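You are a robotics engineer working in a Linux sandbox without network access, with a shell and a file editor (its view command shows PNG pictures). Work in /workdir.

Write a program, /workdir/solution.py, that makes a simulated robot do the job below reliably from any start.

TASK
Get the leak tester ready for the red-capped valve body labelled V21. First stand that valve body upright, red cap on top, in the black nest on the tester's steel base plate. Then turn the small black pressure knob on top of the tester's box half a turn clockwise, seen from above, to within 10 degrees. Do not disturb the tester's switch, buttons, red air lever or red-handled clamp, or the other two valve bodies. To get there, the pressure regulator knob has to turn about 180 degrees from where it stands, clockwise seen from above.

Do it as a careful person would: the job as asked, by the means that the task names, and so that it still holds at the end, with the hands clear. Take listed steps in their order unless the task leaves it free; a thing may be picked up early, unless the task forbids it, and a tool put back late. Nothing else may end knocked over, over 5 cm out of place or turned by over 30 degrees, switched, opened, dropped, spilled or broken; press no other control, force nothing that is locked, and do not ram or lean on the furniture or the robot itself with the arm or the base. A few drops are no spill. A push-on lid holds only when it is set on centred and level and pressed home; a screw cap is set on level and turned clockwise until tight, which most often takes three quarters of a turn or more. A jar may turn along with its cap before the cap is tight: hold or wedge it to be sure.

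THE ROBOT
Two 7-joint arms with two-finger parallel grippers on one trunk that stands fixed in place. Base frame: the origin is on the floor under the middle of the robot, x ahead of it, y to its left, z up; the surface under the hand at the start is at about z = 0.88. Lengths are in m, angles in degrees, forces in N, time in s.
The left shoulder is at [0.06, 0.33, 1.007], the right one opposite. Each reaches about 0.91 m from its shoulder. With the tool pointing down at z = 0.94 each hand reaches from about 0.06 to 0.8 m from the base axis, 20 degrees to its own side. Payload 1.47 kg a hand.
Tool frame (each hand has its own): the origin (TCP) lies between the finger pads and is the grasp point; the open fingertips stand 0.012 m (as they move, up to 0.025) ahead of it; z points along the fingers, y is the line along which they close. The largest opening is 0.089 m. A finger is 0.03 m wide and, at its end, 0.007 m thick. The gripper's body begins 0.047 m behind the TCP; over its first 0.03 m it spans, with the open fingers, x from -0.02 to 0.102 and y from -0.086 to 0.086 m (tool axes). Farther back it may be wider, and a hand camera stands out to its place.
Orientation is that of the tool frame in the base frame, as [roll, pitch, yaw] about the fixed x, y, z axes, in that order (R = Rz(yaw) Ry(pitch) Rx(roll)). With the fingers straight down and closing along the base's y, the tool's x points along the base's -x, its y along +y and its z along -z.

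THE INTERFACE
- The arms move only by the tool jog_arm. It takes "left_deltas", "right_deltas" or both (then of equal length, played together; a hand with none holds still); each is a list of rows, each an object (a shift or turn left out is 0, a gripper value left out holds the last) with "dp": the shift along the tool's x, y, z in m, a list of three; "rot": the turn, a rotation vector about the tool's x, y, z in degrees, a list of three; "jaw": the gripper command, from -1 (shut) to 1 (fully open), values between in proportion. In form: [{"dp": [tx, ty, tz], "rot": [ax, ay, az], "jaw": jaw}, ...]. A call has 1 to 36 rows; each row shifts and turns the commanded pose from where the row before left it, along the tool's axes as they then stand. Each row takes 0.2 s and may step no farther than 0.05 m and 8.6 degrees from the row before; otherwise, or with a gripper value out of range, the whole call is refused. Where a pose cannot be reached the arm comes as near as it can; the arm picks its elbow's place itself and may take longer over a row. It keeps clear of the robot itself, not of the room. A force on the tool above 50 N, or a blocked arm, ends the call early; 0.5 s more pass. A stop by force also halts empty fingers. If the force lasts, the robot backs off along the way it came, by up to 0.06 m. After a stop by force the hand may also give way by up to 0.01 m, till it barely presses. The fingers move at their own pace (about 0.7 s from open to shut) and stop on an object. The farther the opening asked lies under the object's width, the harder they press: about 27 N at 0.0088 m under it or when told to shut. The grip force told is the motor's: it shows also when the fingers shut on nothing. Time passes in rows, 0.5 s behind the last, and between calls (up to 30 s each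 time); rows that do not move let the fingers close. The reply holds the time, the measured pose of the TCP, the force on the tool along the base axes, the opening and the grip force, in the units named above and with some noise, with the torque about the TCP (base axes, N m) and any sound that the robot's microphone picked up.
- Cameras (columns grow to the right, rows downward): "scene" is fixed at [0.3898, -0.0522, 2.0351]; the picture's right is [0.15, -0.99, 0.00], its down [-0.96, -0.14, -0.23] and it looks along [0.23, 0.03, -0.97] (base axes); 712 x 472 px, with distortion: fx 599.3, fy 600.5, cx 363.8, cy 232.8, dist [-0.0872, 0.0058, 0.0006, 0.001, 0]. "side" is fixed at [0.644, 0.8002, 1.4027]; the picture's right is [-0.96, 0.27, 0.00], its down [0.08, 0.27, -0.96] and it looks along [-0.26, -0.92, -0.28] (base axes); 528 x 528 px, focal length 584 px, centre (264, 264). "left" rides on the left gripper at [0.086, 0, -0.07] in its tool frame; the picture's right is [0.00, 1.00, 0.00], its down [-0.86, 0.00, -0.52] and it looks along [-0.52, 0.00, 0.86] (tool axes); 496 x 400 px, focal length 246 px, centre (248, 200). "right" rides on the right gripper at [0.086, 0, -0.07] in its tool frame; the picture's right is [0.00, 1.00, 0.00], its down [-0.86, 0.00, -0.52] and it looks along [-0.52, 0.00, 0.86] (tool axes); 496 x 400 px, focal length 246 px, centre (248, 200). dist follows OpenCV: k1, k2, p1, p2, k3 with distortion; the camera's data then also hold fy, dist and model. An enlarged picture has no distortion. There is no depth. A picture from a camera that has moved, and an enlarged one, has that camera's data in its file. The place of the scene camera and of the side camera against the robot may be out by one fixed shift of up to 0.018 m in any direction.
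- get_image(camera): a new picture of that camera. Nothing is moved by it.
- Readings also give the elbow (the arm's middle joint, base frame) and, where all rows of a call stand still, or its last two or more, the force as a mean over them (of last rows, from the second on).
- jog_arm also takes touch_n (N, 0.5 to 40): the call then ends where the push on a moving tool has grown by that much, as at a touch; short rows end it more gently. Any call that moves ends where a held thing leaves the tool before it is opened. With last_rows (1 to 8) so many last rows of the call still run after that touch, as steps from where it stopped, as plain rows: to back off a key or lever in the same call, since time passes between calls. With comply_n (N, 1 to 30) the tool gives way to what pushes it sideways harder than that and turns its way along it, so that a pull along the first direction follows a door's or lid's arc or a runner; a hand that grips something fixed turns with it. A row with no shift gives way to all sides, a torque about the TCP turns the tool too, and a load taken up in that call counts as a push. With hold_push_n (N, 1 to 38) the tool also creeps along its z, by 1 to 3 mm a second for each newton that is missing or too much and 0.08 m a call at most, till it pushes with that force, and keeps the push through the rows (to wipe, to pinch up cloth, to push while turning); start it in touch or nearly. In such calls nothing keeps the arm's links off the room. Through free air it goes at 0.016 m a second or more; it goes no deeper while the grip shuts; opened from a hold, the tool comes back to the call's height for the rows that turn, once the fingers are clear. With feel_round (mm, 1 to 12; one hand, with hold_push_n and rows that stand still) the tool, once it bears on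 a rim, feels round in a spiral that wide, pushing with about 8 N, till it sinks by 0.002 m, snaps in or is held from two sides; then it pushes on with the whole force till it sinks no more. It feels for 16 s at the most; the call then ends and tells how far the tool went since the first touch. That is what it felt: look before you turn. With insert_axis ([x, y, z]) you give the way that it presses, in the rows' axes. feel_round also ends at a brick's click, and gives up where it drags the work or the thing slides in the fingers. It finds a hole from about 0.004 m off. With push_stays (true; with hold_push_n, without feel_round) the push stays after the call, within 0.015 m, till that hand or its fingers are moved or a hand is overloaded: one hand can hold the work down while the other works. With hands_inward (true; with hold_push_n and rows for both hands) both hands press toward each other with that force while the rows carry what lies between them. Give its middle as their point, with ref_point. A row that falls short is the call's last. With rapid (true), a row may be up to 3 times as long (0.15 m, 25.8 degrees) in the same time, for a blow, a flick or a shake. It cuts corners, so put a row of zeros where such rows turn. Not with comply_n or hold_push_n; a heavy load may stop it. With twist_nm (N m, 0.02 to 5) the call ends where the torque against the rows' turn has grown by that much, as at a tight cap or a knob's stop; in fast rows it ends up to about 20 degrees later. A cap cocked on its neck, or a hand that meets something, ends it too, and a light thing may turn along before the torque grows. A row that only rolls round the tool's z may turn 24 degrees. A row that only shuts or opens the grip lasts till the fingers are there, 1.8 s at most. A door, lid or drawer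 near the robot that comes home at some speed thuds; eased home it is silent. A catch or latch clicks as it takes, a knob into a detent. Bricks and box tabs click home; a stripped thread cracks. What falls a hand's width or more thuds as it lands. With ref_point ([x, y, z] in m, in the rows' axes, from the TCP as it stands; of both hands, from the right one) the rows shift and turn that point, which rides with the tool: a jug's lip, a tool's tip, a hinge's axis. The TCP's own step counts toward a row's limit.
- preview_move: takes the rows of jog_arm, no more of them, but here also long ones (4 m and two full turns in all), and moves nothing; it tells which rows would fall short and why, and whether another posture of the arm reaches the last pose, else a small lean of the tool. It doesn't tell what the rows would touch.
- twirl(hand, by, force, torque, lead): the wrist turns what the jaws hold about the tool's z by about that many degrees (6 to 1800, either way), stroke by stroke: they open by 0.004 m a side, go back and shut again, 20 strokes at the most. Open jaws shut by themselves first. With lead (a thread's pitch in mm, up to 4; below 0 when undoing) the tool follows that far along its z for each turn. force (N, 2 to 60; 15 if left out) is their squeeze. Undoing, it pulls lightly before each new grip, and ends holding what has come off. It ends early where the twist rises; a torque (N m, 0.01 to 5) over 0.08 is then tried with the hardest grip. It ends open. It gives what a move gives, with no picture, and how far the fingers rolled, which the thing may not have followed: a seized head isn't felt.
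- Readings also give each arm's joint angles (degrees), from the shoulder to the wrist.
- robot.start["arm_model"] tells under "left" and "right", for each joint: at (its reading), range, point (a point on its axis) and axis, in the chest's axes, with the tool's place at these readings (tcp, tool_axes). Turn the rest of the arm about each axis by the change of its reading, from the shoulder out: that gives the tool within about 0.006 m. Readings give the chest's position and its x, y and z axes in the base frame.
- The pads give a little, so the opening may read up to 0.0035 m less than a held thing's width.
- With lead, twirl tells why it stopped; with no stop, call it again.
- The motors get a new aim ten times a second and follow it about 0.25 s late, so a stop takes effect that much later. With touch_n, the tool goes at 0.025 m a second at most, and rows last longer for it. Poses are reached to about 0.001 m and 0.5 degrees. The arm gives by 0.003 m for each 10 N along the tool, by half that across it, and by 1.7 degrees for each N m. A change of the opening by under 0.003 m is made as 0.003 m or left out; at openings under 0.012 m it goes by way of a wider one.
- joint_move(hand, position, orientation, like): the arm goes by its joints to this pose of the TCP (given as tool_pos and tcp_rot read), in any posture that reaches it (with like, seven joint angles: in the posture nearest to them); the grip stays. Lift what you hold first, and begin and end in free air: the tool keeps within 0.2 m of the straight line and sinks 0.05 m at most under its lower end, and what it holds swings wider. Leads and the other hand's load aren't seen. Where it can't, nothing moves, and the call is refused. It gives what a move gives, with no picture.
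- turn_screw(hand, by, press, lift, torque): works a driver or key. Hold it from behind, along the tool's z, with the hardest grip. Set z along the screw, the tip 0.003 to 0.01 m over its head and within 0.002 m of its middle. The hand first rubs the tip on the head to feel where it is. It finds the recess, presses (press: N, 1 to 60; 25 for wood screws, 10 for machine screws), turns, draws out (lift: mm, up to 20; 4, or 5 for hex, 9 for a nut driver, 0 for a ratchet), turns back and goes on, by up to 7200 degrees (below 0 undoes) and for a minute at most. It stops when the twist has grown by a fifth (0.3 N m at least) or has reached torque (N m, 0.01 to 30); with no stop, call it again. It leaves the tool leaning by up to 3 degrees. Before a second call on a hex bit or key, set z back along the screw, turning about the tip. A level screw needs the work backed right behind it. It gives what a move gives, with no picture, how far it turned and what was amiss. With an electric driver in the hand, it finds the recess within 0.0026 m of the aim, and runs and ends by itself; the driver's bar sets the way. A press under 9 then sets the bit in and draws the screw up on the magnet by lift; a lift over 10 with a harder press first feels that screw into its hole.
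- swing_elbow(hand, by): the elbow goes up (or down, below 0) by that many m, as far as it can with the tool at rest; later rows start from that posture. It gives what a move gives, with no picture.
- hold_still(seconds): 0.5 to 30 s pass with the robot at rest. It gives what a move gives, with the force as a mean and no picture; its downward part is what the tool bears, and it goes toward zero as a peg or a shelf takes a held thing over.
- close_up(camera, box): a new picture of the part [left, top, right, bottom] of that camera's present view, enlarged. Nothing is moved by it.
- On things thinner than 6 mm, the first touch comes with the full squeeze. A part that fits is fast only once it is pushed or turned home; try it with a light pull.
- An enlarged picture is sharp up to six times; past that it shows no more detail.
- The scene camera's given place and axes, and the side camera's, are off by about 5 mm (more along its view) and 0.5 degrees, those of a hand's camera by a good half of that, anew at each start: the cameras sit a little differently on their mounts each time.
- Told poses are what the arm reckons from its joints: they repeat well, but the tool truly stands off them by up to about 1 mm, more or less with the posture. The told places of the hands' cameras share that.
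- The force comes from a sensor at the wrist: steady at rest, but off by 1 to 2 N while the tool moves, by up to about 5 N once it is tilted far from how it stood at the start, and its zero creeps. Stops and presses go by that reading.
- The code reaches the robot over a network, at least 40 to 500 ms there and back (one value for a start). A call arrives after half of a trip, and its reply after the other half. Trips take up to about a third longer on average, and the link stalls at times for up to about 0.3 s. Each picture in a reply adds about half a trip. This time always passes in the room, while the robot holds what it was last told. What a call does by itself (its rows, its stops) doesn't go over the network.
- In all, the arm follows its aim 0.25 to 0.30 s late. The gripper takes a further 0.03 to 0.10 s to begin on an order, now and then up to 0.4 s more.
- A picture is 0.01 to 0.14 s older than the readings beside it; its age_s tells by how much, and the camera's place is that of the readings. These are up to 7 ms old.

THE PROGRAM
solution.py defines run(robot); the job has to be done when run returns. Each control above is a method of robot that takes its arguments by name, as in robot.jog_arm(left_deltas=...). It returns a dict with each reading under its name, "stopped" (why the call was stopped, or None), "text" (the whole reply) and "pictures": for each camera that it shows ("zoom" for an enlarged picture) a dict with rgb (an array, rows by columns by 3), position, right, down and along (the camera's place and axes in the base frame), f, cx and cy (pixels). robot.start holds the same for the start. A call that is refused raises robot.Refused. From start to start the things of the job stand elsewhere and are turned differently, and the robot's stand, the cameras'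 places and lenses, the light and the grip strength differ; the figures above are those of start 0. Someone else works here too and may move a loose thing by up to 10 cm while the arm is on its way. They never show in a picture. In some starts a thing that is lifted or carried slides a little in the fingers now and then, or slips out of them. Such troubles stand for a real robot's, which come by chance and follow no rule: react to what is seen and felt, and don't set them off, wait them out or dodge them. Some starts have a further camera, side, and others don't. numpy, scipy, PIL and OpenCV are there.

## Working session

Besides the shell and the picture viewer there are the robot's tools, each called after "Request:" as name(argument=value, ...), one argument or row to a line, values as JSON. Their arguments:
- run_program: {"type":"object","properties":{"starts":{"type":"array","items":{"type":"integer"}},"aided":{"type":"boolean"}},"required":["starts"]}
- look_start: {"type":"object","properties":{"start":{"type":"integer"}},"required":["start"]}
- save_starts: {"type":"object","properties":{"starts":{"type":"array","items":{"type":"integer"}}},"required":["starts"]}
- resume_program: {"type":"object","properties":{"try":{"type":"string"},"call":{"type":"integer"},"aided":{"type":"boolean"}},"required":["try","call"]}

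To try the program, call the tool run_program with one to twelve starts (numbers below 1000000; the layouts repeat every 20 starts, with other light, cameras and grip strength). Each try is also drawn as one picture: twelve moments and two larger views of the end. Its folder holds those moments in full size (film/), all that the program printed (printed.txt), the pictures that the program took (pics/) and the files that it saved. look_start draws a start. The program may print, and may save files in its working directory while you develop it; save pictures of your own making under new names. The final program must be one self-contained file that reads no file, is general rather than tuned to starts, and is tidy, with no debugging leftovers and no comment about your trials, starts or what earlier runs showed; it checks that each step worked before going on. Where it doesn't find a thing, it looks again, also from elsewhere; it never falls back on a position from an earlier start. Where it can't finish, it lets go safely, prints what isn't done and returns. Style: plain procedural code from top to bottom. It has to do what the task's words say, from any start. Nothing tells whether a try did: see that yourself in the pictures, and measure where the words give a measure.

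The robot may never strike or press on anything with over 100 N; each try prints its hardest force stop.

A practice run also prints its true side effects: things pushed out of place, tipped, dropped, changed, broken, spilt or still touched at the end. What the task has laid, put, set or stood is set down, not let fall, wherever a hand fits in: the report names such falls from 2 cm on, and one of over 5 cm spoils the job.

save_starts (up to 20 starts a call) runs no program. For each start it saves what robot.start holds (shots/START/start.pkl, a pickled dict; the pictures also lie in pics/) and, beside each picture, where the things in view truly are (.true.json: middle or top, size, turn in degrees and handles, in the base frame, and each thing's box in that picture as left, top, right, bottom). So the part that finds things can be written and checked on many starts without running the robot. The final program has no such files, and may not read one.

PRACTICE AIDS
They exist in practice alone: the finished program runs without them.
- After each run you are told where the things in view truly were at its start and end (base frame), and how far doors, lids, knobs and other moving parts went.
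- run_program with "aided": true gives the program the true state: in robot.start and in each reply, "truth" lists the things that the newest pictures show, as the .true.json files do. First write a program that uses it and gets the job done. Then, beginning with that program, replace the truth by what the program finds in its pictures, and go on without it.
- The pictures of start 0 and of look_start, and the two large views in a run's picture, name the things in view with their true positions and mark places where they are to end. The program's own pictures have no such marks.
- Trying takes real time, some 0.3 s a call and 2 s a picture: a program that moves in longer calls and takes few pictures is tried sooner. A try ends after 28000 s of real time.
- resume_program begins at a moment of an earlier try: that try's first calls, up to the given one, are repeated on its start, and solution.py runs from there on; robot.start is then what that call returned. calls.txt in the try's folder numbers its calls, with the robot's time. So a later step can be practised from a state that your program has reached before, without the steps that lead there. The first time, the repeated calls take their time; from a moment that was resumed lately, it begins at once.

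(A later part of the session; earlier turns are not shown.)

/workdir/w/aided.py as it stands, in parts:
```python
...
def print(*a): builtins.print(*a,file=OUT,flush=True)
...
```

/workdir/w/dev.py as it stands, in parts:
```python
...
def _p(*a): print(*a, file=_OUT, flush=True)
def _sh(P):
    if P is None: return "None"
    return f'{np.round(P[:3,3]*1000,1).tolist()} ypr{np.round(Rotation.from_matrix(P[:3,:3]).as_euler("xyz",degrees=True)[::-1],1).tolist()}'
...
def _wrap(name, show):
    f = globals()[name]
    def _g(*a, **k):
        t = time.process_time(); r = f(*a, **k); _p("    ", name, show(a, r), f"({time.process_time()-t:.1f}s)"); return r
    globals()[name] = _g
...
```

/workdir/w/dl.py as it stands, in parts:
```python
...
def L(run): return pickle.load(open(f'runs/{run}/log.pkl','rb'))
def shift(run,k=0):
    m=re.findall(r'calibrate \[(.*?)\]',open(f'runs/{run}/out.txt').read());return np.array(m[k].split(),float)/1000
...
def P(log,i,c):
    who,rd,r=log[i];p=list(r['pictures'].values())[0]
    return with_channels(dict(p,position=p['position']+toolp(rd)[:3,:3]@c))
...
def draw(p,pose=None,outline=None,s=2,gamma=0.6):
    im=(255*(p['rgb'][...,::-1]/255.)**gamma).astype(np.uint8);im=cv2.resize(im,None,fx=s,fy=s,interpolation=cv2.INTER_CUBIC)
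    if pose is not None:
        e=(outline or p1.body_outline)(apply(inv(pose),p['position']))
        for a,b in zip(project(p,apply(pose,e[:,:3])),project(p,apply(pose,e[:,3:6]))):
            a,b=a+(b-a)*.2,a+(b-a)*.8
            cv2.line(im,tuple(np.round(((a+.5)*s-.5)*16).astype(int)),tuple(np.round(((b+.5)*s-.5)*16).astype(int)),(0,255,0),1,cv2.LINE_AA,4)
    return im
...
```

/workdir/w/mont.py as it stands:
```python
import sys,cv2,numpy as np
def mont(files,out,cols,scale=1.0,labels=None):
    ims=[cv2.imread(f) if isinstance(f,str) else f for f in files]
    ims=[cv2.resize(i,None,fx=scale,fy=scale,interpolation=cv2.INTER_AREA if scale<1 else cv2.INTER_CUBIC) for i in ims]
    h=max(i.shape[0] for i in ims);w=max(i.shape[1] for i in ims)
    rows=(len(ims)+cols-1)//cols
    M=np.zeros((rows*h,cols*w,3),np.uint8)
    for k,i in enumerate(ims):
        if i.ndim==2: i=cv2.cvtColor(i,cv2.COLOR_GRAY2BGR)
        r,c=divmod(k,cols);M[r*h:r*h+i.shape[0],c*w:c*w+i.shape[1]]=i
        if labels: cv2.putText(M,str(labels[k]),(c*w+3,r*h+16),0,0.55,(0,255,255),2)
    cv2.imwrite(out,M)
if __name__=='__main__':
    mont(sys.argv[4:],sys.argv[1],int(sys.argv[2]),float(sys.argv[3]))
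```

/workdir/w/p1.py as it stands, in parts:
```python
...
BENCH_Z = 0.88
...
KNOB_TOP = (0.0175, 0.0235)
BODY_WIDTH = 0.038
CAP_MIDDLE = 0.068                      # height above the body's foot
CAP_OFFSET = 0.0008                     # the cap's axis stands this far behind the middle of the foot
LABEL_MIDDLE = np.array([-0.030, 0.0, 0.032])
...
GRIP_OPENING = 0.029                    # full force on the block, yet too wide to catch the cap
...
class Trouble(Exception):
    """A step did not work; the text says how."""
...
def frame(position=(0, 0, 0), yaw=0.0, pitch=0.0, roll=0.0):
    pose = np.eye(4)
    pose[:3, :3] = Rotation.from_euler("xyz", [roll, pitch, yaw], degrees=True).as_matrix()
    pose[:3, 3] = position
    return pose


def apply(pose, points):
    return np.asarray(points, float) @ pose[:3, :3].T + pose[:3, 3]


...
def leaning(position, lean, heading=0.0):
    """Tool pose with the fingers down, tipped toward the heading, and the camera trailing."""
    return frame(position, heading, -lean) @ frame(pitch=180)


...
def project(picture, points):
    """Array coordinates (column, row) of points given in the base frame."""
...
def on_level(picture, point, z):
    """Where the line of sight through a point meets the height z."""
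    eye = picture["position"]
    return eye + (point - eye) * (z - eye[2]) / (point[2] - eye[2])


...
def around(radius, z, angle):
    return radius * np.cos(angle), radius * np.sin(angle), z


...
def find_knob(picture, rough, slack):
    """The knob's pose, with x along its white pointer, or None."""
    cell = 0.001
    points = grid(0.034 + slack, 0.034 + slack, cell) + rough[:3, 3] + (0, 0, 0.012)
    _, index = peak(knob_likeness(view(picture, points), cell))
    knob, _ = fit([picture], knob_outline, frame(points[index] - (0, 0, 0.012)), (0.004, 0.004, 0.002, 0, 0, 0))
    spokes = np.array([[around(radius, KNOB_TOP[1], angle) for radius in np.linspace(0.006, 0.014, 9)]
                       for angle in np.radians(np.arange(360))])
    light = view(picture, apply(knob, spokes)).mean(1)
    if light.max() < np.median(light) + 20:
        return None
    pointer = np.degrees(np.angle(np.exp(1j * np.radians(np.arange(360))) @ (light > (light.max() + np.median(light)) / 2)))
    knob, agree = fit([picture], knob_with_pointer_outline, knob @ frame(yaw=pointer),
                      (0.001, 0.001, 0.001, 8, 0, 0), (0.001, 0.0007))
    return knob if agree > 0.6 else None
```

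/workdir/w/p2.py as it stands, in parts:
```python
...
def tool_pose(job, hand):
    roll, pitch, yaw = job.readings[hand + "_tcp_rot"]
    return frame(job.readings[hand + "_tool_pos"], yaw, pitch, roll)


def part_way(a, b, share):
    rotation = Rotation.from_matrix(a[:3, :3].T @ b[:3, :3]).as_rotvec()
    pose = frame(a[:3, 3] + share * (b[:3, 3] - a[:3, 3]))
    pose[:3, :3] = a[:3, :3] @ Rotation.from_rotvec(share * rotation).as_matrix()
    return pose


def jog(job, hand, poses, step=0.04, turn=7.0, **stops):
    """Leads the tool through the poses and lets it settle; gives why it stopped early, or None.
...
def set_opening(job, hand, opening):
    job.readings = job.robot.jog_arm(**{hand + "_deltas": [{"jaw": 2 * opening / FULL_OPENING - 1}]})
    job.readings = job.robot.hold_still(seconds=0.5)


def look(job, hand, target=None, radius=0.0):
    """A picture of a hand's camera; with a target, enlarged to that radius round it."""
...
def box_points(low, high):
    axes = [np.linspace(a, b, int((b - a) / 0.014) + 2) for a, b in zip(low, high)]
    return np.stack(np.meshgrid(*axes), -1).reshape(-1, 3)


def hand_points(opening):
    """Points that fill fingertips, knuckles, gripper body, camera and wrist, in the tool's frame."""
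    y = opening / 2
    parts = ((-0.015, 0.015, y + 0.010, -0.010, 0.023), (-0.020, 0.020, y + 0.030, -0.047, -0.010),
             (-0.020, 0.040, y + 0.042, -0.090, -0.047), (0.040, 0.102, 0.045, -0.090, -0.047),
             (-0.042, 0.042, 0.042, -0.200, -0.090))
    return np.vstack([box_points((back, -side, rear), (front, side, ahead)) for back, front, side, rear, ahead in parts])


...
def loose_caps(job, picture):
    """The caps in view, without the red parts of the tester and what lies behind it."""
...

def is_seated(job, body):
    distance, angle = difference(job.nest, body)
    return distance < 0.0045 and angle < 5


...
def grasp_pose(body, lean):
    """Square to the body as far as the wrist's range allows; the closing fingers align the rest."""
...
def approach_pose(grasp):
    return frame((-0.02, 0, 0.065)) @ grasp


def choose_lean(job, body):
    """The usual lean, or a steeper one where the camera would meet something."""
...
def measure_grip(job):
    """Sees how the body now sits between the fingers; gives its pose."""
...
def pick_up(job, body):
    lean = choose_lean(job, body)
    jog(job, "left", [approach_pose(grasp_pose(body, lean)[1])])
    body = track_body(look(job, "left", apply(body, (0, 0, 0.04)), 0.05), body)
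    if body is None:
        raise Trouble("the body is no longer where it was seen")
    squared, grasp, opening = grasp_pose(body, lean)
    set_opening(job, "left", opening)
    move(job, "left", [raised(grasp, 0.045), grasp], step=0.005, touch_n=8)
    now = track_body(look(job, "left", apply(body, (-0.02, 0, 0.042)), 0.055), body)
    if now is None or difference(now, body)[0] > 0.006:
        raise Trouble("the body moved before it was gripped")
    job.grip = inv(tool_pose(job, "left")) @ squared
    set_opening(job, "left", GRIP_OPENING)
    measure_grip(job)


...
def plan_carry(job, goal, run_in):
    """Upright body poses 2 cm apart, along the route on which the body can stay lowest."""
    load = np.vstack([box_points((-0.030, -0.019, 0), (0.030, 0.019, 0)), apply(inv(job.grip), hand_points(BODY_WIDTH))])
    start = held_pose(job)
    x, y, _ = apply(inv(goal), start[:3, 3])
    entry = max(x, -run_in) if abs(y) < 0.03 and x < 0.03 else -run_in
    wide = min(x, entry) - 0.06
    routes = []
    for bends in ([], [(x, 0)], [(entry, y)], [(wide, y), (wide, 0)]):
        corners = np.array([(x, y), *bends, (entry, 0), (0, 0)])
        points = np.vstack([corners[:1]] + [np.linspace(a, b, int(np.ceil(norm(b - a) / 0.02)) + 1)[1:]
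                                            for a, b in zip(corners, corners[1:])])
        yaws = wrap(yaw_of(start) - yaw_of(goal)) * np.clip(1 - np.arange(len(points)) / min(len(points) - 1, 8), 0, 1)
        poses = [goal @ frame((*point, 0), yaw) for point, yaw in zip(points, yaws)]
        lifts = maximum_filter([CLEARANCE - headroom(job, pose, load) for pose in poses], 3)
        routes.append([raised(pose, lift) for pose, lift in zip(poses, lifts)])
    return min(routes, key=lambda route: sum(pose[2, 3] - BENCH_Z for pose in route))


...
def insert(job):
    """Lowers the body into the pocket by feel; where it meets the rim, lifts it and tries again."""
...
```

```bash
cd /workdir; for d in runs/012_* runs/010_* runs/007_*; do echo $d $(grep -m1 body_under_cap $d/out.txt | cut -c1-70) $(grep -m1 loose_caps $d/out.txt | cut -c16-100); done; cat w/dl.py | head -40
```

```text
runs/012_start101 body_under_cap [380.5, 146.5, 880.2] ypr[4.4, -0.1, 0.6] 1 (0.1s [[570.0, 151.0, 948.0], [475.0, 141.0, 948.0], [380.0, 146.0, 948.0]] (0.1s)
runs/012_start103 body_under_cap [536.3, 194.5, 880.5] ypr[4.4, -0.3, 0.1] 1 (0.1s [[730.0, 200.0, 948.0], [635.0, 190.0, 948.0], [539.0, 195.0, 948.0]] (0.1s)
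runs/012_start104 body_under_cap [556.7, 46.7, 880.8] ypr[4.6, -0.3, 0.6] 1 (0.1s) [[747.0, 52.0, 948.0], [654.0, 41.0, 948.0], [557.0, 47.0, 948.0]] (0.0s)
runs/012_start105 body_under_cap [342.8, 95.2, 879.9] ypr[4.3, -0.1, 0.2] 1 (0.1s) [[532.0, 99.0, 948.0], [436.0, 89.0, 948.0], [342.0, 95.0, 948.0]] (0.1s)
runs/012_start106 body_under_cap [579.3, 145.5, 879.6] ypr[4.2, 0.0, 0.5] 1 (0.1s) [[769.0, 150.0, 948.0], [675.0, 140.0, 948.0], [579.0, 145.0, 948.0]] (0.1s)
runs/012_start108 body_under_cap [442.1, 144.5, 879.9] ypr[4.4, 0.1, 0.2] 1 (0.1s) [[630.0, 149.0, 948.0], [537.0, 139.0, 948.0], [441.0, 145.0, 948.0]] (0.1s)
runs/012_start109 body_under_cap [578.4, 145.1, 879.6] ypr[4.1, -0.2, 0.2] 1 (0.1s [[769.0, 148.0, 948.0], [675.0, 139.0, 948.0], [579.0, 144.0, 948.0]] (0.1s)
runs/012_start111 body_under_cap [382.7, 145.4, 880.0] ypr[4.6, -0.0, 0.3] 1 (0.1s [[572.0, 151.0, 948.0], [478.0, 140.0, 948.0], [382.0, 145.0, 948.0]] (0.1s)
runs/012_start115 body_under_cap [360.4, 145.3, 879.9] ypr[4.2, 0.2, 0.4] 1 (0.1s) [[548.0, 149.0, 948.0], [454.0, 140.0, 948.0], [360.0, 145.0, 948.0]] (0.0s)
runs/012_start117 body_under_cap [522.3, 195.4, 879.4] ypr[4.2, 0.2, 0.4] 1 (0.1s) [[707.0, 198.0, 948.0], [615.0, 190.0, 948.0], [521.0, 195.0, 948.0]] (0.1s)
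runs/012_start118 body_under_cap [481.2, 194.3, 878.6] ypr[3.6, 0.0, 0.2] 1 (0.1s) [[668.0, 196.0, 948.0], [575.0, 187.0, 948.0], [481.0, 193.0, 948.0]] (0.0s)
runs/012_start119 body_under_cap [551.2, 195.1, 879.6] ypr[4.4, -0.4, 0.0] 1 (0.1s [[744.0, 201.0, 948.0], [650.0, 191.0, 948.0], [552.0, 196.0, 948.0]] (0.0s)
runs/010_start23 body_under_cap [535.7, 195.2, 880.8] ypr[4.6, -0.2, 0.3] 1 TRUE e [[728.0, 201.0, 948.0], [633.0, 192.0, 948.0], [538.0, 196.0, 948.0]] (0.1s)
runs/010_start25 body_under_cap [342.1, 95.1, 879.6] ypr[4.7, 0.1, 0.3] 1 TRUE err [[531.0, 100.0, 948.0], [435.0, 89.0, 948.0], [341.0, 94.0, 948.0]] (0.0s)
runs/010_start28 body_under_cap [442.3, 145.5, 879.9] ypr[4.1, 0.1, 0.4] 1 TRUE er [[629.0, 148.0, 948.0], [536.0, 139.0, 948.0], [440.0, 144.0, 948.0]] (0.0s)
runs/010_start30 body_under_cap [462.7, 194.6, 880.0] ypr[4.0, -0.1, 0.2] 1 TRUE e [[653.0, 198.0, 948.0], [558.0, 188.0, 948.0], [462.0, 194.0, 948.0]] (0.1s)
runs/010_start31 body_under_cap [382.2, 145.9, 879.3] ypr[4.4, 0.1, 0.5] 1 TRUE er [[571.0, 151.0, 948.0], [477.0, 140.0, 948.0], [380.0, 145.0, 948.0]] (0.1s)
runs/010_start32 body_under_cap [506.2, 51.0, 879.9] ypr[4.0, -0.2, -0.1] 1 TRUE e [[696.0, 54.0, 948.0], [601.0, 45.0, 948.0], [506.0, 50.0, 948.0]] (0.1s)
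runs/010_start35 body_under_cap [360.7, 144.6, 879.9] ypr[4.5, 0.4, 0.1] 1 TRUE er [[548.0, 150.0, 948.0], [455.0, 139.0, 948.0], [360.0, 144.0, 948.0]] (0.1s)
runs/010_start37 body_under_cap [522.7, 195.8, 880.7] ypr[4.5, 0.0, 0.4] 1 TRUE er [[711.0, 202.0, 948.0], [618.0, 192.0, 948.0], [523.0, 196.0, 948.0]] (0.1s)
runs/007_start0 body_under_cap [398.0, 144.6, 879.7] ypr[4.6, 0.3, 0.1] 1 TRUE er [[586.0, 150.0, 948.0], [492.0, 140.0, 948.0], [396.0, 145.0, 948.0]] (0.1s)
runs/007_start13 body_under_cap [325.9, 95.8, 879.9] ypr[4.4, 0.2, 0.3] 1 TRUE err [[515.0, 101.0, 948.0], [419.0, 92.0, 948.0], [326.0, 96.0, 948.0]] (0.0s)
runs/007_start14 body_under_cap [606.0, 114.2, 879.7] ypr[4.3, -0.1, 0.1] 1 TRUE e [[794.0, 121.0, 948.0], [700.0, 111.0, 948.0], [606.0, 115.0, 948.0]] (0.1s)
runs/007_start16 body_under_cap [602.4, 145.2, 880.3] ypr[4.3, 0.0, 0.3] 1 TRUE er [[790.0, 150.0, 948.0], [698.0, 140.0, 948.0], [603.0, 145.0, 948.0]] (0.1s)
runs/007_start2 body_under_cap [555.2, 230.7, 879.1] ypr[4.4, 0.2, 0.4] 1 TRUE er [[742.0, 236.0, 948.0], [649.0, 226.0, 948.0], [554.0, 230.0, 948.0]] (0.0s)
runs/007_start7 body_under_cap [464.5, 145.4, 879.7] ypr[4.5, -0.1, 0.3] 1 TRUE e [[653.0, 150.0, 948.0], [559.0, 141.0, 948.0], [463.0, 145.0, 948.0]] (0.1s)
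import sys,pickle,re;sys.path.insert(0,'w')
import numpy as np,cv2
from mont import mont
import p1
from p1 import *
np.set_printoptions(precision=1,suppress=True,linewidth=190)
def L(run): return pickle.load(open(f'runs/{run}/log.pkl','rb'))
def shift(run,k=0):
    m=re.findall(r'calibrate \[(.*?)\]',open(f'runs/{run}/out.txt').read());return np.array(m[k].split(),float)/1000
def toolp(rd,hand='left'):
    r,p,y=rd[hand+'_tcp_rot'];return frame(rd[hand+'_tool_pos'],y,p,r)
def P(log,i,c):
    who,rd,r=log[i];p=list(r['pictures'].values())[0]
    return with_channels(dict(p,position=p['position']+toolp(rd)[:3,:3]@c))
def truth(log,i,near):
    T=[t for t in log[i][2]['truth'] if 'valve body' in t['name']]
    return min(T,key=lambda t:norm(t['centre']-near)) if T else None
def draw(p,pose=None,outline=None,s=2,gamma=0.6):
    im=(255*(p['rgb'][...,::-1]/255.)**gamma).astype(np.uint8);im=cv2.resize(im,None,fx=s,fy=s,interpolation=cv2.INTER_CUBIC)
    if pose is not None:
        e=(outline or p1.body_outline)(apply(inv(pose),p['position']))
        for a,b in zip(project(p,apply(pose,e[:,:3])),project(p,apply(pose,e[:,3:6]))):
            a,b=a+(b-a)*.2,a+(b-a)*.8
            cv2.line(im,tuple(np.round(((a+.5)*s-.5)*16).astype(int)),tuple(np.round(((b+.5)*s-.5)*16).astype(int)),(0,255,0),1,cv2.LINE_AA,4)
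    return im
def sh(P,ref=np.zeros(3)):
    if P is None: return 'None'
    return f'{(P[:3,3]-ref)*1000} {Rotation.from_matrix(P[:3,:3]).as_euler("xyz",degrees=True)[::-1]}'
```

```bash
cd /workdir; python3 - <<'EOF'
s = open('w/p1.py').read()
old = '''    spokes = np.array([[around(radius, KNOB_TOP[1], angle) for radius in np.linspace(0.006, 0.014, 9)]
                       for angle in np.radians(np.arange(360))])
'''
new = '''    angles = np.radians(np.arange(360))
    spokes = [[around(radius, KNOB_TOP[1], angle) for radius in np.linspace(0.006, 0.014, 9)] for angle in angles]
'''
assert old in s; s = s.replace(old, new)
old = "    pointer = np.degrees(np.angle(np.exp(1j * np.radians(np.arange(360))) @ (light > (light.max() + np.median(light)) / 2)))\n"
new = "    pointer = np.degrees(np.angle(np.exp(1j * angles) @ (light > (light.max() + np.median(light)) / 2)))\n"
assert old in s; s = s.replace(old, new)
old = "CAP_OFFSET = 0.0008 "; new = "CAP_OFFSET = 0.0011 "
assert old in s; s = s.replace(old, new)
open('w/p1.py','w').write(s)

s = open('w/p2.py').read()
old = "    return np.vstack([box_points((back, -side, rear), (front, side, ahead)) for back, front, side, rear, ahead in parts])\n"
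new = "    return np.vstack([box_points((x0, -side, z0), (x1, side, z1)) for x0, x1, side, z0, z1 in parts])\n"
assert old in s; s = s.replace(old, new)
old = "    load = np.vstack([box_points((-0.030, -0.019, 0), (0.030, 0.019, 0)), apply(inv(job.grip), hand_points(BODY_WIDTH))])\n"
new = "    foot = box_points((-0.030, -0.019, 0), (0.030, 0.019, 0))\n    load = np.vstack([foot, apply(inv(job.grip), hand_points(BODY_WIDTH))])\n"
assert old in s; s = s.replace(old, new)
old = '''        raise Trouble("the body is no longer where it was seen")
    squared, grasp, opening = grasp_pose(body, lean)
'''
new = '''        raise Trouble("the body is no longer where it was seen")
    note_new_caps(job, body)
    squared, grasp, opening = grasp_pose(body, choose_lean(job, body))
'''
assert old in s; s = s.replace(old, new)
old = '''    lean = choose_lean(job, body)
    jog(job, "left", [approach_pose(grasp_pose(body, lean)[1])])
'''
new = '''    jog(job, "left", [approach_pose(grasp_pose(body, choose_lean(job, body))[1])])
'''
assert old in s; s = s.replace(old, new)
old = '''def is_seated(job, body):'''
new = '''def note_new_caps(job, body):
    """Adds any other body that has come to stand somewhere else since the survey."""
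    known = np.array([apply(body, (0, 0, CAP_MIDDLE)), *job.caps])
    picture = look(job, "left")
    known[0] = on_level(picture, known[0], BENCH_Z + CAP_MIDDLE)
    job.caps += [cap for cap in loose_caps(job, picture) if norm(known - cap, axis=1).min() > 0.025]


def is_seated(job, body):'''
assert old in s; s = s.replace(old, new)
open('w/p2.py','w').write(s)
EOF
cat > w/fault.py <<'EOF'

# ======== DEV FAULT INJECTION: let the body fall once near the nest
_carry = carry_a_stretch
_done = []
_wrap("note_new_caps", lambda a, r: np.round(np.array(a[0].caps)*1000).tolist())
def carry_a_stretch(job, goal, run_in=0.0):
    if _done or goal is not job.nest: return _carry(job, goal, run_in)
    _done.append(1)
    k = round(min(t["centre"][0] for t in job.robot.start["truth"] if "valve body" in t["name"]) * 1000)
    X = FAULT_X[min(FAULT_X, key=lambda q: abs(q - k))]
    route = plan_carry(job, goal, run_in)
    rel = np.array([apply(inv(goal), p[:3, 3]) for p in route])
    i = int(np.argmax((rel[:, 0] > X) & (abs(rel[:, 1]) < 0.003)))
    stop = part_way(route[i-1], route[i], np.clip((X - rel[i-1, 0]) / (rel[i, 0] - rel[i-1, 0]), 0, 1))
    jog(job, "left", [p @ inv(job.grip) for p in route[:i] + [stop]], step=0.021)
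    _p("     FAULT at", X, _sh(stop))
    set_opening(job, "left", 0.043); set_opening(job, "left", GRIP_OPENING)
    return norm((measure_grip(job) - goal)[:2, 3]) < 0.008
def turn_knob(job): return 0
FAULT_X = {379: -0.100, 441: -0.088, 341: -0.076, 381: -0.064, 360: -0.052, 481: -0.040}
EOF
cat w/p1.py w/p2.py w/dev.py w/fault.py > solution.py; awk 'length>120{print FILENAME": "FNR": "length}' w/p1.py w/p2.py; python3 -c "import solution" ; rm -f out.txt
```

```text
(no output)
```

Request:
run_program(
  starts=[1,8,5,11,15,18],
  aided=true,
)

```text
start 1: the program ran to its end; ended at 158 s after 122 calls; force stops 0; side effects: none; picture: runs/013_start1/film.png
truly, at the start (base frame, m): dispensing valve body middle [0.379, 0.145, 0.916], turned -86.0 degrees; leak tester nest top [0.619, -0.005, 0.904], turned -90.0 degrees; pressure regulator knob middle [0.698, -0.152, 1.094], turned to 0.0 degrees (shut 0.0, open 270.0); dispensing valve body middle [0.474, 0.14, 0.916], turned -97.0 degrees; dispensing valve body middle [0.569, 0.15, 0.916], turned -87.0 degrees; dust cap middle [0.38, 0.145, 0.948], turned -86.0 degrees; dust cap middle [0.475, 0.14, 0.948], turned -97.0 degrees
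truly, at the end (base frame, m): dispensing valve body middle [0.62, -0.005, 0.94], turned -90.0 degrees; leak tester nest top [0.619, -0.005, 0.904], turned -90.0 degrees; pressure regulator knob middle [0.698, -0.152, 1.094], turned to 0.0 degrees (shut 0.0, open 270.0); dispensing valve body middle [0.474, 0.14, 0.916], turned -97.0 degrees; dispensing valve body middle [0.569, 0.15, 0.916], turned -87.0 degrees; dust cap middle [0.475, 0.14, 0.948], turned -97.0 degrees; dust cap middle [0.57, 0.15, 0.948], turned -87.0 degrees; hex key middle [0.477, -0.023, 0.881], turned -67.0 degrees; dust cap middle [0.621, -0.005, 0.973], turned -90.0 degrees; clamp pad middle [0.676, -0.005, 1.075], slid to -0.0 (shut 0.0, open 0.003); clamp bar middle [0.694, -0.005, 1.038], turned to 82.0 degrees (shut -3.0, open 90.0); toggle clamp middle [0.734, -0.005, 1.085], turned to 95.0 degrees (shut 0.0, open 95.0)
truly, parts that move: pressure regulator knob turns from 0 (shut) to 270 (open) degrees: 0 at the start, 0 to 0 on the way, 0 at the end; clamp pad slides from 0 (shut) to 3 (open) mm: -0 at the start, -0 to -0 on the way, -0 at the end; clamp bar turns from -3 (shut) to 90 (open) degrees: 82 at the start, 82 to 82 on the way, 82 at the end; toggle clamp turns from 0 (shut) to 95 (open) degrees: 95 at the start, 95 to 95 on the way, 95 at the end; tester power switch turns from -25 (shut) to 25 (open) degrees: -25 at the start, -25 to -25 on the way, -25 at the end; test button slides from 0 (shut) to 3 (open) mm: -0 at the start, -0 to -0 on the way, -0 at the end; vent button slides from 0 (shut) to 3 (open) mm: -0 at the start, -0 to -0 on the way, -0 at the end
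Starting over with the valve body: the body is not held by its block
Done: V21 stands in the nest, and the knob is turned 0 degrees clockwise.

start 8: the program ran to its end; ended at 386 s after 358 calls; force stops 0; side effects: module tipped; hex key tipped; hex key was pushed out of place; picture: runs/013_start8/film.png
truly, at the start (base frame, m): dispensing valve body middle [0.441, 0.145, 0.916], turned -86.0 degrees; leak tester nest top [0.619, -0.005, 0.904], turned -90.0 degrees; pressure regulator knob middle [0.698, -0.152, 1.094], turned to 0.0 degrees (shut 0.0, open 270.0); dispensing valve body middle [0.536, 0.14, 0.916], turned -97.0 degrees; dispensing valve body middle [0.631, 0.15, 0.916], turned -87.0 degrees; dust cap middle [0.442, 0.145, 0.948], turned -86.0 degrees; dust cap middle [0.537, 0.14, 0.948], turned -97.0 degrees
truly, at the end (base frame, m): dispensing valve body middle [0.483, 0.019, 0.911], turned 164.0 degrees; leak tester nest top [0.619, -0.005, 0.904], turned -90.0 degrees; pressure regulator knob middle [0.698, -0.152, 1.094], turned to 0.0 degrees (shut 0.0, open 270.0); dispensing valve body middle [0.536, 0.14, 0.916], turned -97.0 degrees; dispensing valve body middle [0.631, 0.15, 0.916], turned -87.0 degrees; dust cap middle [0.537, 0.14, 0.948], turned -97.0 degrees; dust cap middle [0.493, 0.051, 0.91], turned 164.0 degrees; dust cap middle [0.632, 0.15, 0.948], turned -87.0 degrees; clamp pad middle [0.676, -0.005, 1.075], slid to -0.0 (shut 0.0, open 0.003); clamp bar middle [0.694, -0.005, 1.038], turned to 82.0 degrees (shut -3.0, open 90.0); hex key middle [0.456, -0.03, 0.882], turned -75.0 degrees; toggle clamp middle [0.734, -0.005, 1.085], turned to 95.0 degrees (shut 0.0, open 95.0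); valve stem middle [0.687, 0.306, 0.883], turned 175.0 degrees; valve seat middle [0.638, 0.371, 0.898], turned -107.0 degrees; tester power switch middle [0.638, -0.138, 0.928], turned to -25.0 degrees (shut -25.0, open 25.0); thin o-ring middle [0.631, 0.41, 0.881], turned -90.0 degrees
truly, parts that move: pressure regulator knob turns from 0 (shut) to 270 (open) degrees: 0 at the start, 0 to 0 on the way, 0 at the end; clamp pad slides from 0 (shut) to 3 (open) mm: -0 at the start, -0 to -0 on the way, -0 at the end; clamp bar turns from -3 (shut) to 90 (open) degrees: 82 at the start, 82 to 82 on the way, 82 at the end; toggle clamp turns from 0 (shut) to 95 (open) degrees: 95 at the start, 95 to 95 on the way, 95 at the end; tester power switch turns from -25 (shut) to 25 (open) degrees: -25 at the start, -25 to -25 on the way, -25 at the end; test button slides from 0 (shut) to 3 (open) mm: -0 at the start, -0 to -0 on the way, -0 at the end; vent button slides from 0 (shut) to 3 (open) mm: -0 at the start, -0 to -0 on the way, -0 at the end; gland nut turns from 0 (shut) to 360 (open) degrees: 0 at the start, 0 to 0 on the way, 0 at the end
Starting over with the valve body: the body is not held by its block
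Starting over with the valve body: valve body V21 was not found standing anywhere
Starting over with the valve body: valve body V21 was not found standing anywhere
Starting over with the valve body: valve body V21 was not found standing anywhere
Starting over with the valve body: valve body V21 was not found standing anywhere
Starting over with the valve body: valve body V21 was not found standing anywhere
Starting over with the valve body: valve body V21 was not found standing anywhere
Starting over with the valve body: valve body V21 was not found standing anywhere
Starting over with the valve body: valve body V21 was not found standing anywhere
Starting over with the valve body: valve body V21 was not found standing anywhere
Not done: standing V21 in the nest and turning the knob (the valve body could not be seated).

start 5: the program ran to its end; ended at 87 s after 72 calls; force stops 0; side effects: hex key was pushed out of place; picture: runs/013_start5/film.png
truly, at the start (base frame, m): dispensing valve body middle [0.341, 0.095, 0.916], turned -86.0 degrees; leak tester nest top [0.619, -0.055, 0.904], turned -90.0 degrees; pressure regulator knob middle [0.698, -0.202, 1.094], turned to 0.0 degrees (shut 0.0, open 270.0); dispensing valve body middle [0.436, 0.09, 0.916], turned -97.0 degrees; dispensing valve body middle [0.531, 0.1, 0.916], turned -87.0 degrees; dust cap middle [0.342, 0.095, 0.948], turned -86.0 degrees; dust cap middle [0.437, 0.09, 0.948], turned -97.0 degrees; dust cap middle [0.532, 0.1, 0.948], turned -87.0 degrees
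truly, at the end (base frame, m): dispensing valve body middle [0.619, -0.055, 0.94], turned -90.0 degrees; leak tester nest top [0.619, -0.055, 0.904], turned -90.0 degrees; pressure regulator knob middle [0.698, -0.202, 1.094], turned to 0.0 degrees (shut 0.0, open 270.0); dispensing valve body middle [0.436, 0.09, 0.916], turned -97.0 degrees; dispensing valve body middle [0.531, 0.1, 0.916], turned -87.0 degrees; dust cap middle [0.437, 0.09, 0.948], turned -97.0 degrees; dust cap middle [0.532, 0.1, 0.948], turned -87.0 degrees; dust cap middle [0.62, -0.055, 0.973], turned -90.0 degrees; clamp pad middle [0.676, -0.055, 1.075], slid to -0.0 (shut 0.0, open 0.003); hex key middle [0.533, -0.081, 0.881], turned -129.0 degrees; clamp bar middle [0.694, -0.055, 1.038], turned to 82.0 degrees (shut -3.0, open 90.0); toggle clamp middle [0.734, -0.055, 1.085], turned to 95.0 degrees (shut 0.0, open 95.0)
truly, parts that move: pressure regulator knob turns from 0 (shut) to 270 (open) degrees: 0 at the start, 0 to 0 on the way, 0 at the end; clamp pad slides from 0 (shut) to 3 (open) mm: -0 at the start, -0 to -0 on the way, -0 at the end; clamp bar turns from -3 (shut) to 90 (open) degrees: 82 at the start, 82 to 82 on the way, 82 at the end; toggle clamp turns from 0 (shut) to 95 (open) degrees: 95 at the start, 95 to 95 on the way, 95 at the end; tester power switch turns from -25 (shut) to 25 (open) degrees: -25 at the start, -25 to -25 on the way, -25 at the end; test button slides from 0 (shut) to 3 (open) mm: -0 at the start, -0 to -0 on the way, -0 at the end; vent button slides from 0 (shut) to 3 (open) mm: -0 at the start, -0 to -0 on the way, -0 at the end
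Starting over with the valve body: the body is not held by its block
Done: V21 stands in the nest, and the knob is turned 0 degrees clockwise.

start 11: the program ran to its end; ended at 916 s after 626 calls; force stops 0; side effects: module tipped; module was dropped, not set down; picture: runs/013_start11/film.png
truly, at the start (base frame, m): dispensing valve body middle [0.381, 0.145, 0.916], turned -86.0 degrees; leak tester nest top [0.619, -0.005, 0.904], turned -90.0 degrees; pressure regulator knob middle [0.698, -0.152, 1.094], turned to 0.0 degrees (shut 0.0, open 270.0); dispensing valve body middle [0.476, 0.14, 0.916], turned -97.0 degrees; dispensing valve body middle [0.571, 0.15, 0.916], turned -87.0 degrees; dust cap middle [0.382, 0.145, 0.948], turned -86.0 degrees; dust cap middle [0.477, 0.14, 0.948], turned -97.0 degrees
truly, at the end (base frame, m): dispensing valve body middle [0.431, 0.021, 0.899], turned 174.0 degrees; leak tester nest top [0.619, -0.005, 0.904], turned -90.0 degrees; pressure regulator knob middle [0.698, -0.152, 1.094], turned to 0.0 degrees (shut 0.0, open 270.0); dispensing valve body middle [0.476, 0.14, 0.916], turned -97.0 degrees; dispensing valve body middle [0.571, 0.15, 0.916], turned -87.0 degrees; dust cap middle [0.399, 0.02, 0.899], turned 178.0 degrees; dust cap middle [0.477, 0.14, 0.948], turned -97.0 degrees; hex key middle [0.495, -0.02, 0.881], turned -85.0 degrees; dust cap middle [0.572, 0.15, 0.948], turned -87.0 degrees; clamp pad middle [0.676, -0.005, 1.075], slid to -0.0 (shut 0.0, open 0.003); blue rag middle [0.329, -0.243, 0.881], its own corners [[0.191, -0.126, 0.881], [0.207, -0.364, 0.881], [0.45, -0.352, 0.881], [0.435, -0.114, 0.882]], 100% lying open; clamp bar middle [0.694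, -0.005, 1.038], turned to 82.0 degrees (shut -3.0, open 90.0); cross screwdriver middle [0.505, -0.22, 0.895], turned 86.0 degrees; tester power switch middle [0.638, -0.138, 0.928], turned to -25.0 degrees (shut -25.0, open 25.0); toggle clamp middle [0.734, -0.005, 1.085], turned to 95.0 degrees (shut 0.0, open 95.0); test button middle [0.645, -0.215, 0.932], slid to -0.0 (shut 0.0, open 0.003)
truly, parts that move: pressure regulator knob turns from 0 (shut) to 270 (open) degrees: 0 at the start, 0 to 0 on the way, 0 at the end; clamp pad slides from 0 (shut) to 3 (open) mm: -0 at the start, -0 to -0 on the way, -0 at the end; clamp bar turns from -3 (shut) to 90 (open) degrees: 82 at the start, 82 to 82 on the way, 82 at the end; toggle clamp turns from 0 (shut) to 95 (open) degrees: 95 at the start, 95 to 95 on the way, 95 at the end; tester power switch turns from -25 (shut) to 25 (open) degrees: -25 at the start, -25 to -25 on the way, -25 at the end; test button slides from 0 (shut) to 3 (open) mm: -0 at the start, -0 to -0 on the way, -0 at the end; vent button slides from 0 (shut) to 3 (open) mm: -0 at the start, -0 to -0 on the way, -0 at the end
Starting over with the valve body: the body is not held by its block
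Starting over with the valve body: valve body V21 was not found standing anywhere
Starting over with the valve body: valve body V21 was not found standing anywhere
Starting over with the valve body: valve body V21 was not found standing anywhere
Starting over with the valve body: valve body V21 was not found standing anywhere
Starting over with the valve body: valve body V21 was not found standing anywhere
Starting over with the valve body: valve body V21 was not found standing anywhere
Starting over with the valve body: valve body V21 was not found standing anywhere
Starting over with the valve body: valve body V21 was not found standing anywhere
Starting over with the valve body: valve body V21 was not found standing anywhere
Not done: standing V21 in the nest and turning the knob (the valve body could not be seated).

start 15: the program ran to its end; ended at 960 s after 641 calls; force stops 0; side effects: module tipped; hex key was pushed out of place; module was dropped, not set down; picture: runs/013_start15/film.png
truly, at the start (base frame, m): dispensing valve body middle [0.36, 0.145, 0.916], turned -86.0 degrees; leak tester nest top [0.619, -0.005, 0.904], turned -90.0 degrees; pressure regulator knob middle [0.698, -0.152, 1.094], turned to 0.0 degrees (shut 0.0, open 270.0); dispensing valve body middle [0.455, 0.14, 0.916], turned -97.0 degrees; dispensing valve body middle [0.55, 0.15, 0.916], turned -87.0 degrees; dust cap middle [0.361, 0.145, 0.948], turned -86.0 degrees; dust cap middle [0.456, 0.14, 0.948], turned -97.0 degrees
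truly, at the end (base frame, m): dispensing valve body middle [0.446, 0.022, 0.9], turned 91.0 degrees; leak tester nest top [0.619, -0.005, 0.904], turned -90.0 degrees; pressure regulator knob middle [0.698, -0.152, 1.094], turned to 0.0 degrees (shut 0.0, open 270.0); dispensing valve body middle [0.455, 0.14, 0.916], turned -97.0 degrees; dispensing valve body middle [0.55, 0.15, 0.916], turned -87.0 degrees; dust cap middle [0.456, 0.14, 0.948], turned -97.0 degrees; dust cap middle [0.551, 0.15, 0.948], turned -87.0 degrees; clamp pad middle [0.676, -0.005, 1.075], slid to -0.0 (shut 0.0, open 0.003); dust cap middle [0.413, 0.022, 0.9], turned 92.0 degrees; clamp bar middle [0.694, -0.005, 1.038], turned to 82.0 degrees (shut -3.0, open 90.0); hex key middle [0.472, -0.024, 0.881], turned -48.0 degrees; toggle clamp middle [0.734, -0.005, 1.085], turned to 95.0 degrees (shut 0.0, open 95.0); packing ring middle [0.631, 0.329, 0.881], turned -102.0 degrees; lip seal middle [0.629, 0.338, 0.881], turned -90.0 degrees; valve stem middle [0.687, 0.306, 0.883], turned 175.0 degrees; valve seat middle [0.638, 0.371, 0.898], turned -107.0 degrees
truly, parts that move: pressure regulator knob turns from 0 (shut) to 270 (open) degrees: 0 at the start, 0 to 0 on the way, 0 at the end; clamp pad slides from 0 (shut) to 3 (open) mm: -0 at the start, -0 to -0 on the way, -0 at the end; clamp bar turns from -3 (shut) to 90 (open) degrees: 82 at the start, 82 to 82 on the way, 82 at the end; toggle clamp turns from 0 (shut) to 95 (open) degrees: 95 at the start, 95 to 95 on the way, 95 at the end; tester power switch turns from -25 (shut) to 25 (open) degrees: -25 at the start, -25 to -25 on the way, -25 at the end; test button slides from 0 (shut) to 3 (open) mm: -0 at the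 start, -0 to -0 on the way, -0 at the end; vent button slides from 0 (shut) to 3 (open) mm: -0 at the start, -0 to -0 on the way, -0 at the end; gland nut turns from 0 (shut) to 360 (open) degrees: 0 at the start, 0 to 0 on the way, 0 at the end
Starting over with the valve body: the body is not held by its block
Starting over with the valve body: valve body V21 was not found standing anywhere
Starting over with the valve body: valve body V21 was not found standing anywhere
Starting over with the valve body: valve body V21 was not found standing anywhere
Starting over with the valve body: valve body V21 was not found standing anywhere
Starting over with the valve body: valve body V21 was not found standing anywhere
Starting over with the valve body: valve body V21 was not found standing anywhere
Starting over with the valve body: valve body V21 was not found standing anywhere
Starting over with the valve body: valve body V21 was not found standing anywhere
Starting over with the valve body: valve body V21 was not found standing anywhere
Not done: standing V21 in the nest and turning the knob (the valve body could not be seated).

start 18: the program ran to its end; ended at 72 s after 47 calls; force stops 0; side effects: none; picture: runs/013_start18/film.png
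truly, at the start (base frame, m): dispensing valve body middle [0.481, 0.195, 0.916], turned -86.0 degrees; leak tester nest top [0.669, 0.045, 0.904], turned -90.0 degrees; pressure regulator knob middle [0.748, -0.102, 1.094], turned to 0.0 degrees (shut 0.0, open 270.0); dispensing valve body middle [0.576, 0.19, 0.916], turned -97.0 degrees; dispensing valve body middle [0.671, 0.2, 0.916], turned -87.0 degrees; dust cap middle [0.482, 0.195, 0.948], turned -86.0 degrees
truly, at the end (base frame, m): dispensing valve body middle [0.67, 0.045, 0.94], turned -90.0 degrees; leak tester nest top [0.669, 0.045, 0.904], turned -90.0 degrees; pressure regulator knob middle [0.748, -0.102, 1.094], turned to 0.0 degrees (shut 0.0, open 270.0); dispensing valve body middle [0.576, 0.19, 0.916], turned -97.0 degrees; dispensing valve body middle [0.671, 0.2, 0.916], turned -87.0 degrees; dust cap middle [0.577, 0.19, 0.948], turned -97.0 degrees; hex key middle [0.545, 0.03, 0.881], turned -85.0 degrees; dust cap middle [0.672, 0.2, 0.948], turned -87.0 degrees; dust cap middle [0.671, 0.045, 0.973], turned -90.0 degrees; clamp pad middle [0.726, 0.045, 1.075], slid to -0.0 (shut 0.0, open 0.003); clamp bar middle [0.744, 0.045, 1.038], turned to 82.0 degrees (shut -3.0, open 90.0)
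truly, parts that move: pressure regulator knob turns from 0 (shut) to 270 (open) degrees: 0 at the start, 0 to 0 on the way, 0 at the end; clamp pad slides from 0 (shut) to 3 (open) mm: -0 at the start, -0 to -0 on the way, -0 at the end; clamp bar turns from -3 (shut) to 90 (open) degrees: 82 at the start, 82 to 82 on the way, 82 at the end; toggle clamp turns from 0 (shut) to 95 (open) degrees: 95 at the start, 95 to 95 on the way, 95 at the end; tester power switch turns from -25 (shut) to 25 (open) degrees: -25 at the start, -25 to -25 on the way, -25 at the end; test button slides from 0 (shut) to 3 (open) mm: -0 at the start, -0 to -0 on the way, -0 at the end; vent button slides from 0 (shut) to 3 (open) mm: -0 at the start, -0 to -0 on the way, -0 at the end
Done: V21 stands in the nest, and the knob is turned 0 degrees clockwise.
```

```bash
cd /workdir; cat > w/exp3.py <<'EOF'

def run(robot):
    job = SimpleNamespace(robot=robot, readings=robot.start, aims={}, camera_shift={"left": np.zeros(3), "right": np.zeros(3)})
    job.readings = robot.hold_still(seconds=0.5)
    nest = frame((0.6711, 0.0453, 0.9046)); grip = inv(leaning((-0.0004, 0, 0.0434), 20.9))
    def at(x, y, z): return nest @ frame((x, y, z)) @ inv(grip)
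    def tell(tag):
        r = job.readings
        T = [t for t in robot.get_image(camera="left")["truth"] if "valve body" in t["name"]]
        t = min(T, key=lambda t: norm(np.array(t["centre"])[:2] - tool_pose(job, "left")[:2, 3]))
        print(tag, r["t"], r["left_tool_pos"], r["left_wrist_force"], r["left_finger_gap"], t["centre"], t["yaw"], t["tilt"])
    for p in PATH[:-1]:
        jog(job, "left", [at(*p)], step=0.02)
    for k in range(14):
        x, y, z = PATH[-1]
        s = jog(job, "left", [at(x, y, z + 0.002), at(x, y, z)], step=0.004 if k else 0.02)
        if job.readings["left_wrist_force"][2] > -2 or k == 0:
            tell(k)
            if k: break
PATH = [(-0.119, 0, 0.0125), (-0.060, 0, 0.0125)]
EOF
cat w/p1.py w/p2.py w/exp3.py > solution.py
```

```text
(no output)
```

Request:
resume_program(
  try="010_start37",
  call=48,
  aided=true,
)

```text
start 37: the program ran to its end; ended at 80 s after 17 calls; force stops 0; side effects: module is still touched; picture: runs/014_start37/film.png
truly, at the start (base frame, m): dispensing valve body middle [0.521, 0.195, 0.916], turned -86.0 degrees; leak tester nest top [0.669, 0.045, 0.904], turned -90.0 degrees; pressure regulator knob middle [0.748, -0.102, 1.094], turned to 0.0 degrees (shut 0.0, open 270.0); dispensing valve body middle [0.616, 0.19, 0.916], turned -97.0 degrees; dispensing valve body middle [0.711, 0.2, 0.916], turned -87.0 degrees; dust cap middle [0.522, 0.195, 0.948], turned -86.0 degrees
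truly, at the end (base frame, m): dispensing valve body middle [0.609, 0.044, 0.952], turned -90.0 degrees; leak tester nest top [0.669, 0.045, 0.904], turned -90.0 degrees; pressure regulator knob middle [0.748, -0.102, 1.094], turned to 0.0 degrees (shut 0.0, open 270.0); dispensing valve body middle [0.616, 0.19, 0.916], turned -97.0 degrees; dispensing valve body middle [0.711, 0.2, 0.916], turned -87.0 degrees; dust cap middle [0.609, 0.044, 0.985], turned -90.0 degrees; hex key middle [0.545, 0.03, 0.881], turned -85.0 degrees; dust cap middle [0.617, 0.19, 0.948], turned -97.0 degrees; clamp bar middle [0.744, 0.045, 1.038], turned to 82.0 degrees (shut -3.0, open 90.0); tester power switch middle [0.688, -0.088, 0.928], turned to -25.0 degrees (shut -25.0, open 25.0); clamp pad middle [0.726, 0.045, 1.075], slid to -0.0 (shut 0.0, open 0.003); dust cap middle [0.712, 0.2, 0.948], turned -87.0 degrees; toggle clamp middle [0.784, 0.045, 1.085], turned to 95.0 degrees (shut 0.0, open 95.0); test button middle [0.695, -0.165, 0.932], slid to -0.0 (shut 0.0, open 0.003); cross screwdriver middle [0.555, -0.17, 0.895], turned 86.0 degrees; vent button middle [0.695, -0.229, 0.932], slid to -0.0 (shut 0.0, open 0.003)
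truly, parts that move: pressure regulator knob turns from 0 (shut) to 270 (open) degrees: 0 at the start, 0 to 0 on the way, 0 at the end; clamp pad slides from 0 (shut) to 3 (open) mm: -0 at the start, -0 to -0 on the way, -0 at the end; clamp bar turns from -3 (shut) to 90 (open) degrees: 82 at the start, 82 to 82 on the way, 82 at the end; tester power switch turns from -25 (shut) to 25 (open) degrees: -25 at the start, -25 to -25 on the way, -25 at the end; toggle clamp turns from 0 (shut) to 95 (open) degrees: 95 at the start, 95 to 95 on the way, 95 at the end; test button slides from 0 (shut) to 3 (open) mm: -0 at the start, -0 to -0 on the way, -0 at the end; vent button slides from 0 (shut) to 3 (open) mm: -0 at the start, -0 to -0 on the way, -0 at the end
0 62.3 [0.6115, 0.0449, 0.9608] [0.1, -0.1, -3.2] 0.038 [0.609, 0.044, 0.953] -90.0 1
```

```bash
cd /workdir; python3 - <<'EOF'
import sys; sys.path.insert(0,'w')
from dl import *
log=L('012_start106'); c=shift('012_start106')
for i in range(1,6): print(i, log[i][0])
nest=frame((0.6205,-0.005,0.904))
ims=[]
for i in (2,3):
    p=P(log,i,c); im=draw(p,s=1.5,gamma=0.8)
    for lo,hi,z in (((-0.072,-0.15),(0.21,0.068),-0.012),((-0.030,0.040),(0.030,0.078),-0.012)):
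        q=project(p,apply(nest,[(lo[0],lo[1],z),(hi[0],lo[1],z),(hi[0],hi[1],z),(lo[0],hi[1],z)]))
        cv2.polylines(im,[np.round(q*1.5).astype(np.int32)],True,(0,255,0),1)
    ims.append(im)
cv2.imwrite('w/m.png',np.hstack(ims))
EOF
```

```text
1 run>measure_nest>look
2 run>measure_nest>look
3 run>measure_nest>look
4 run>measure_nest>look
5 seat_body>find_body>look
```

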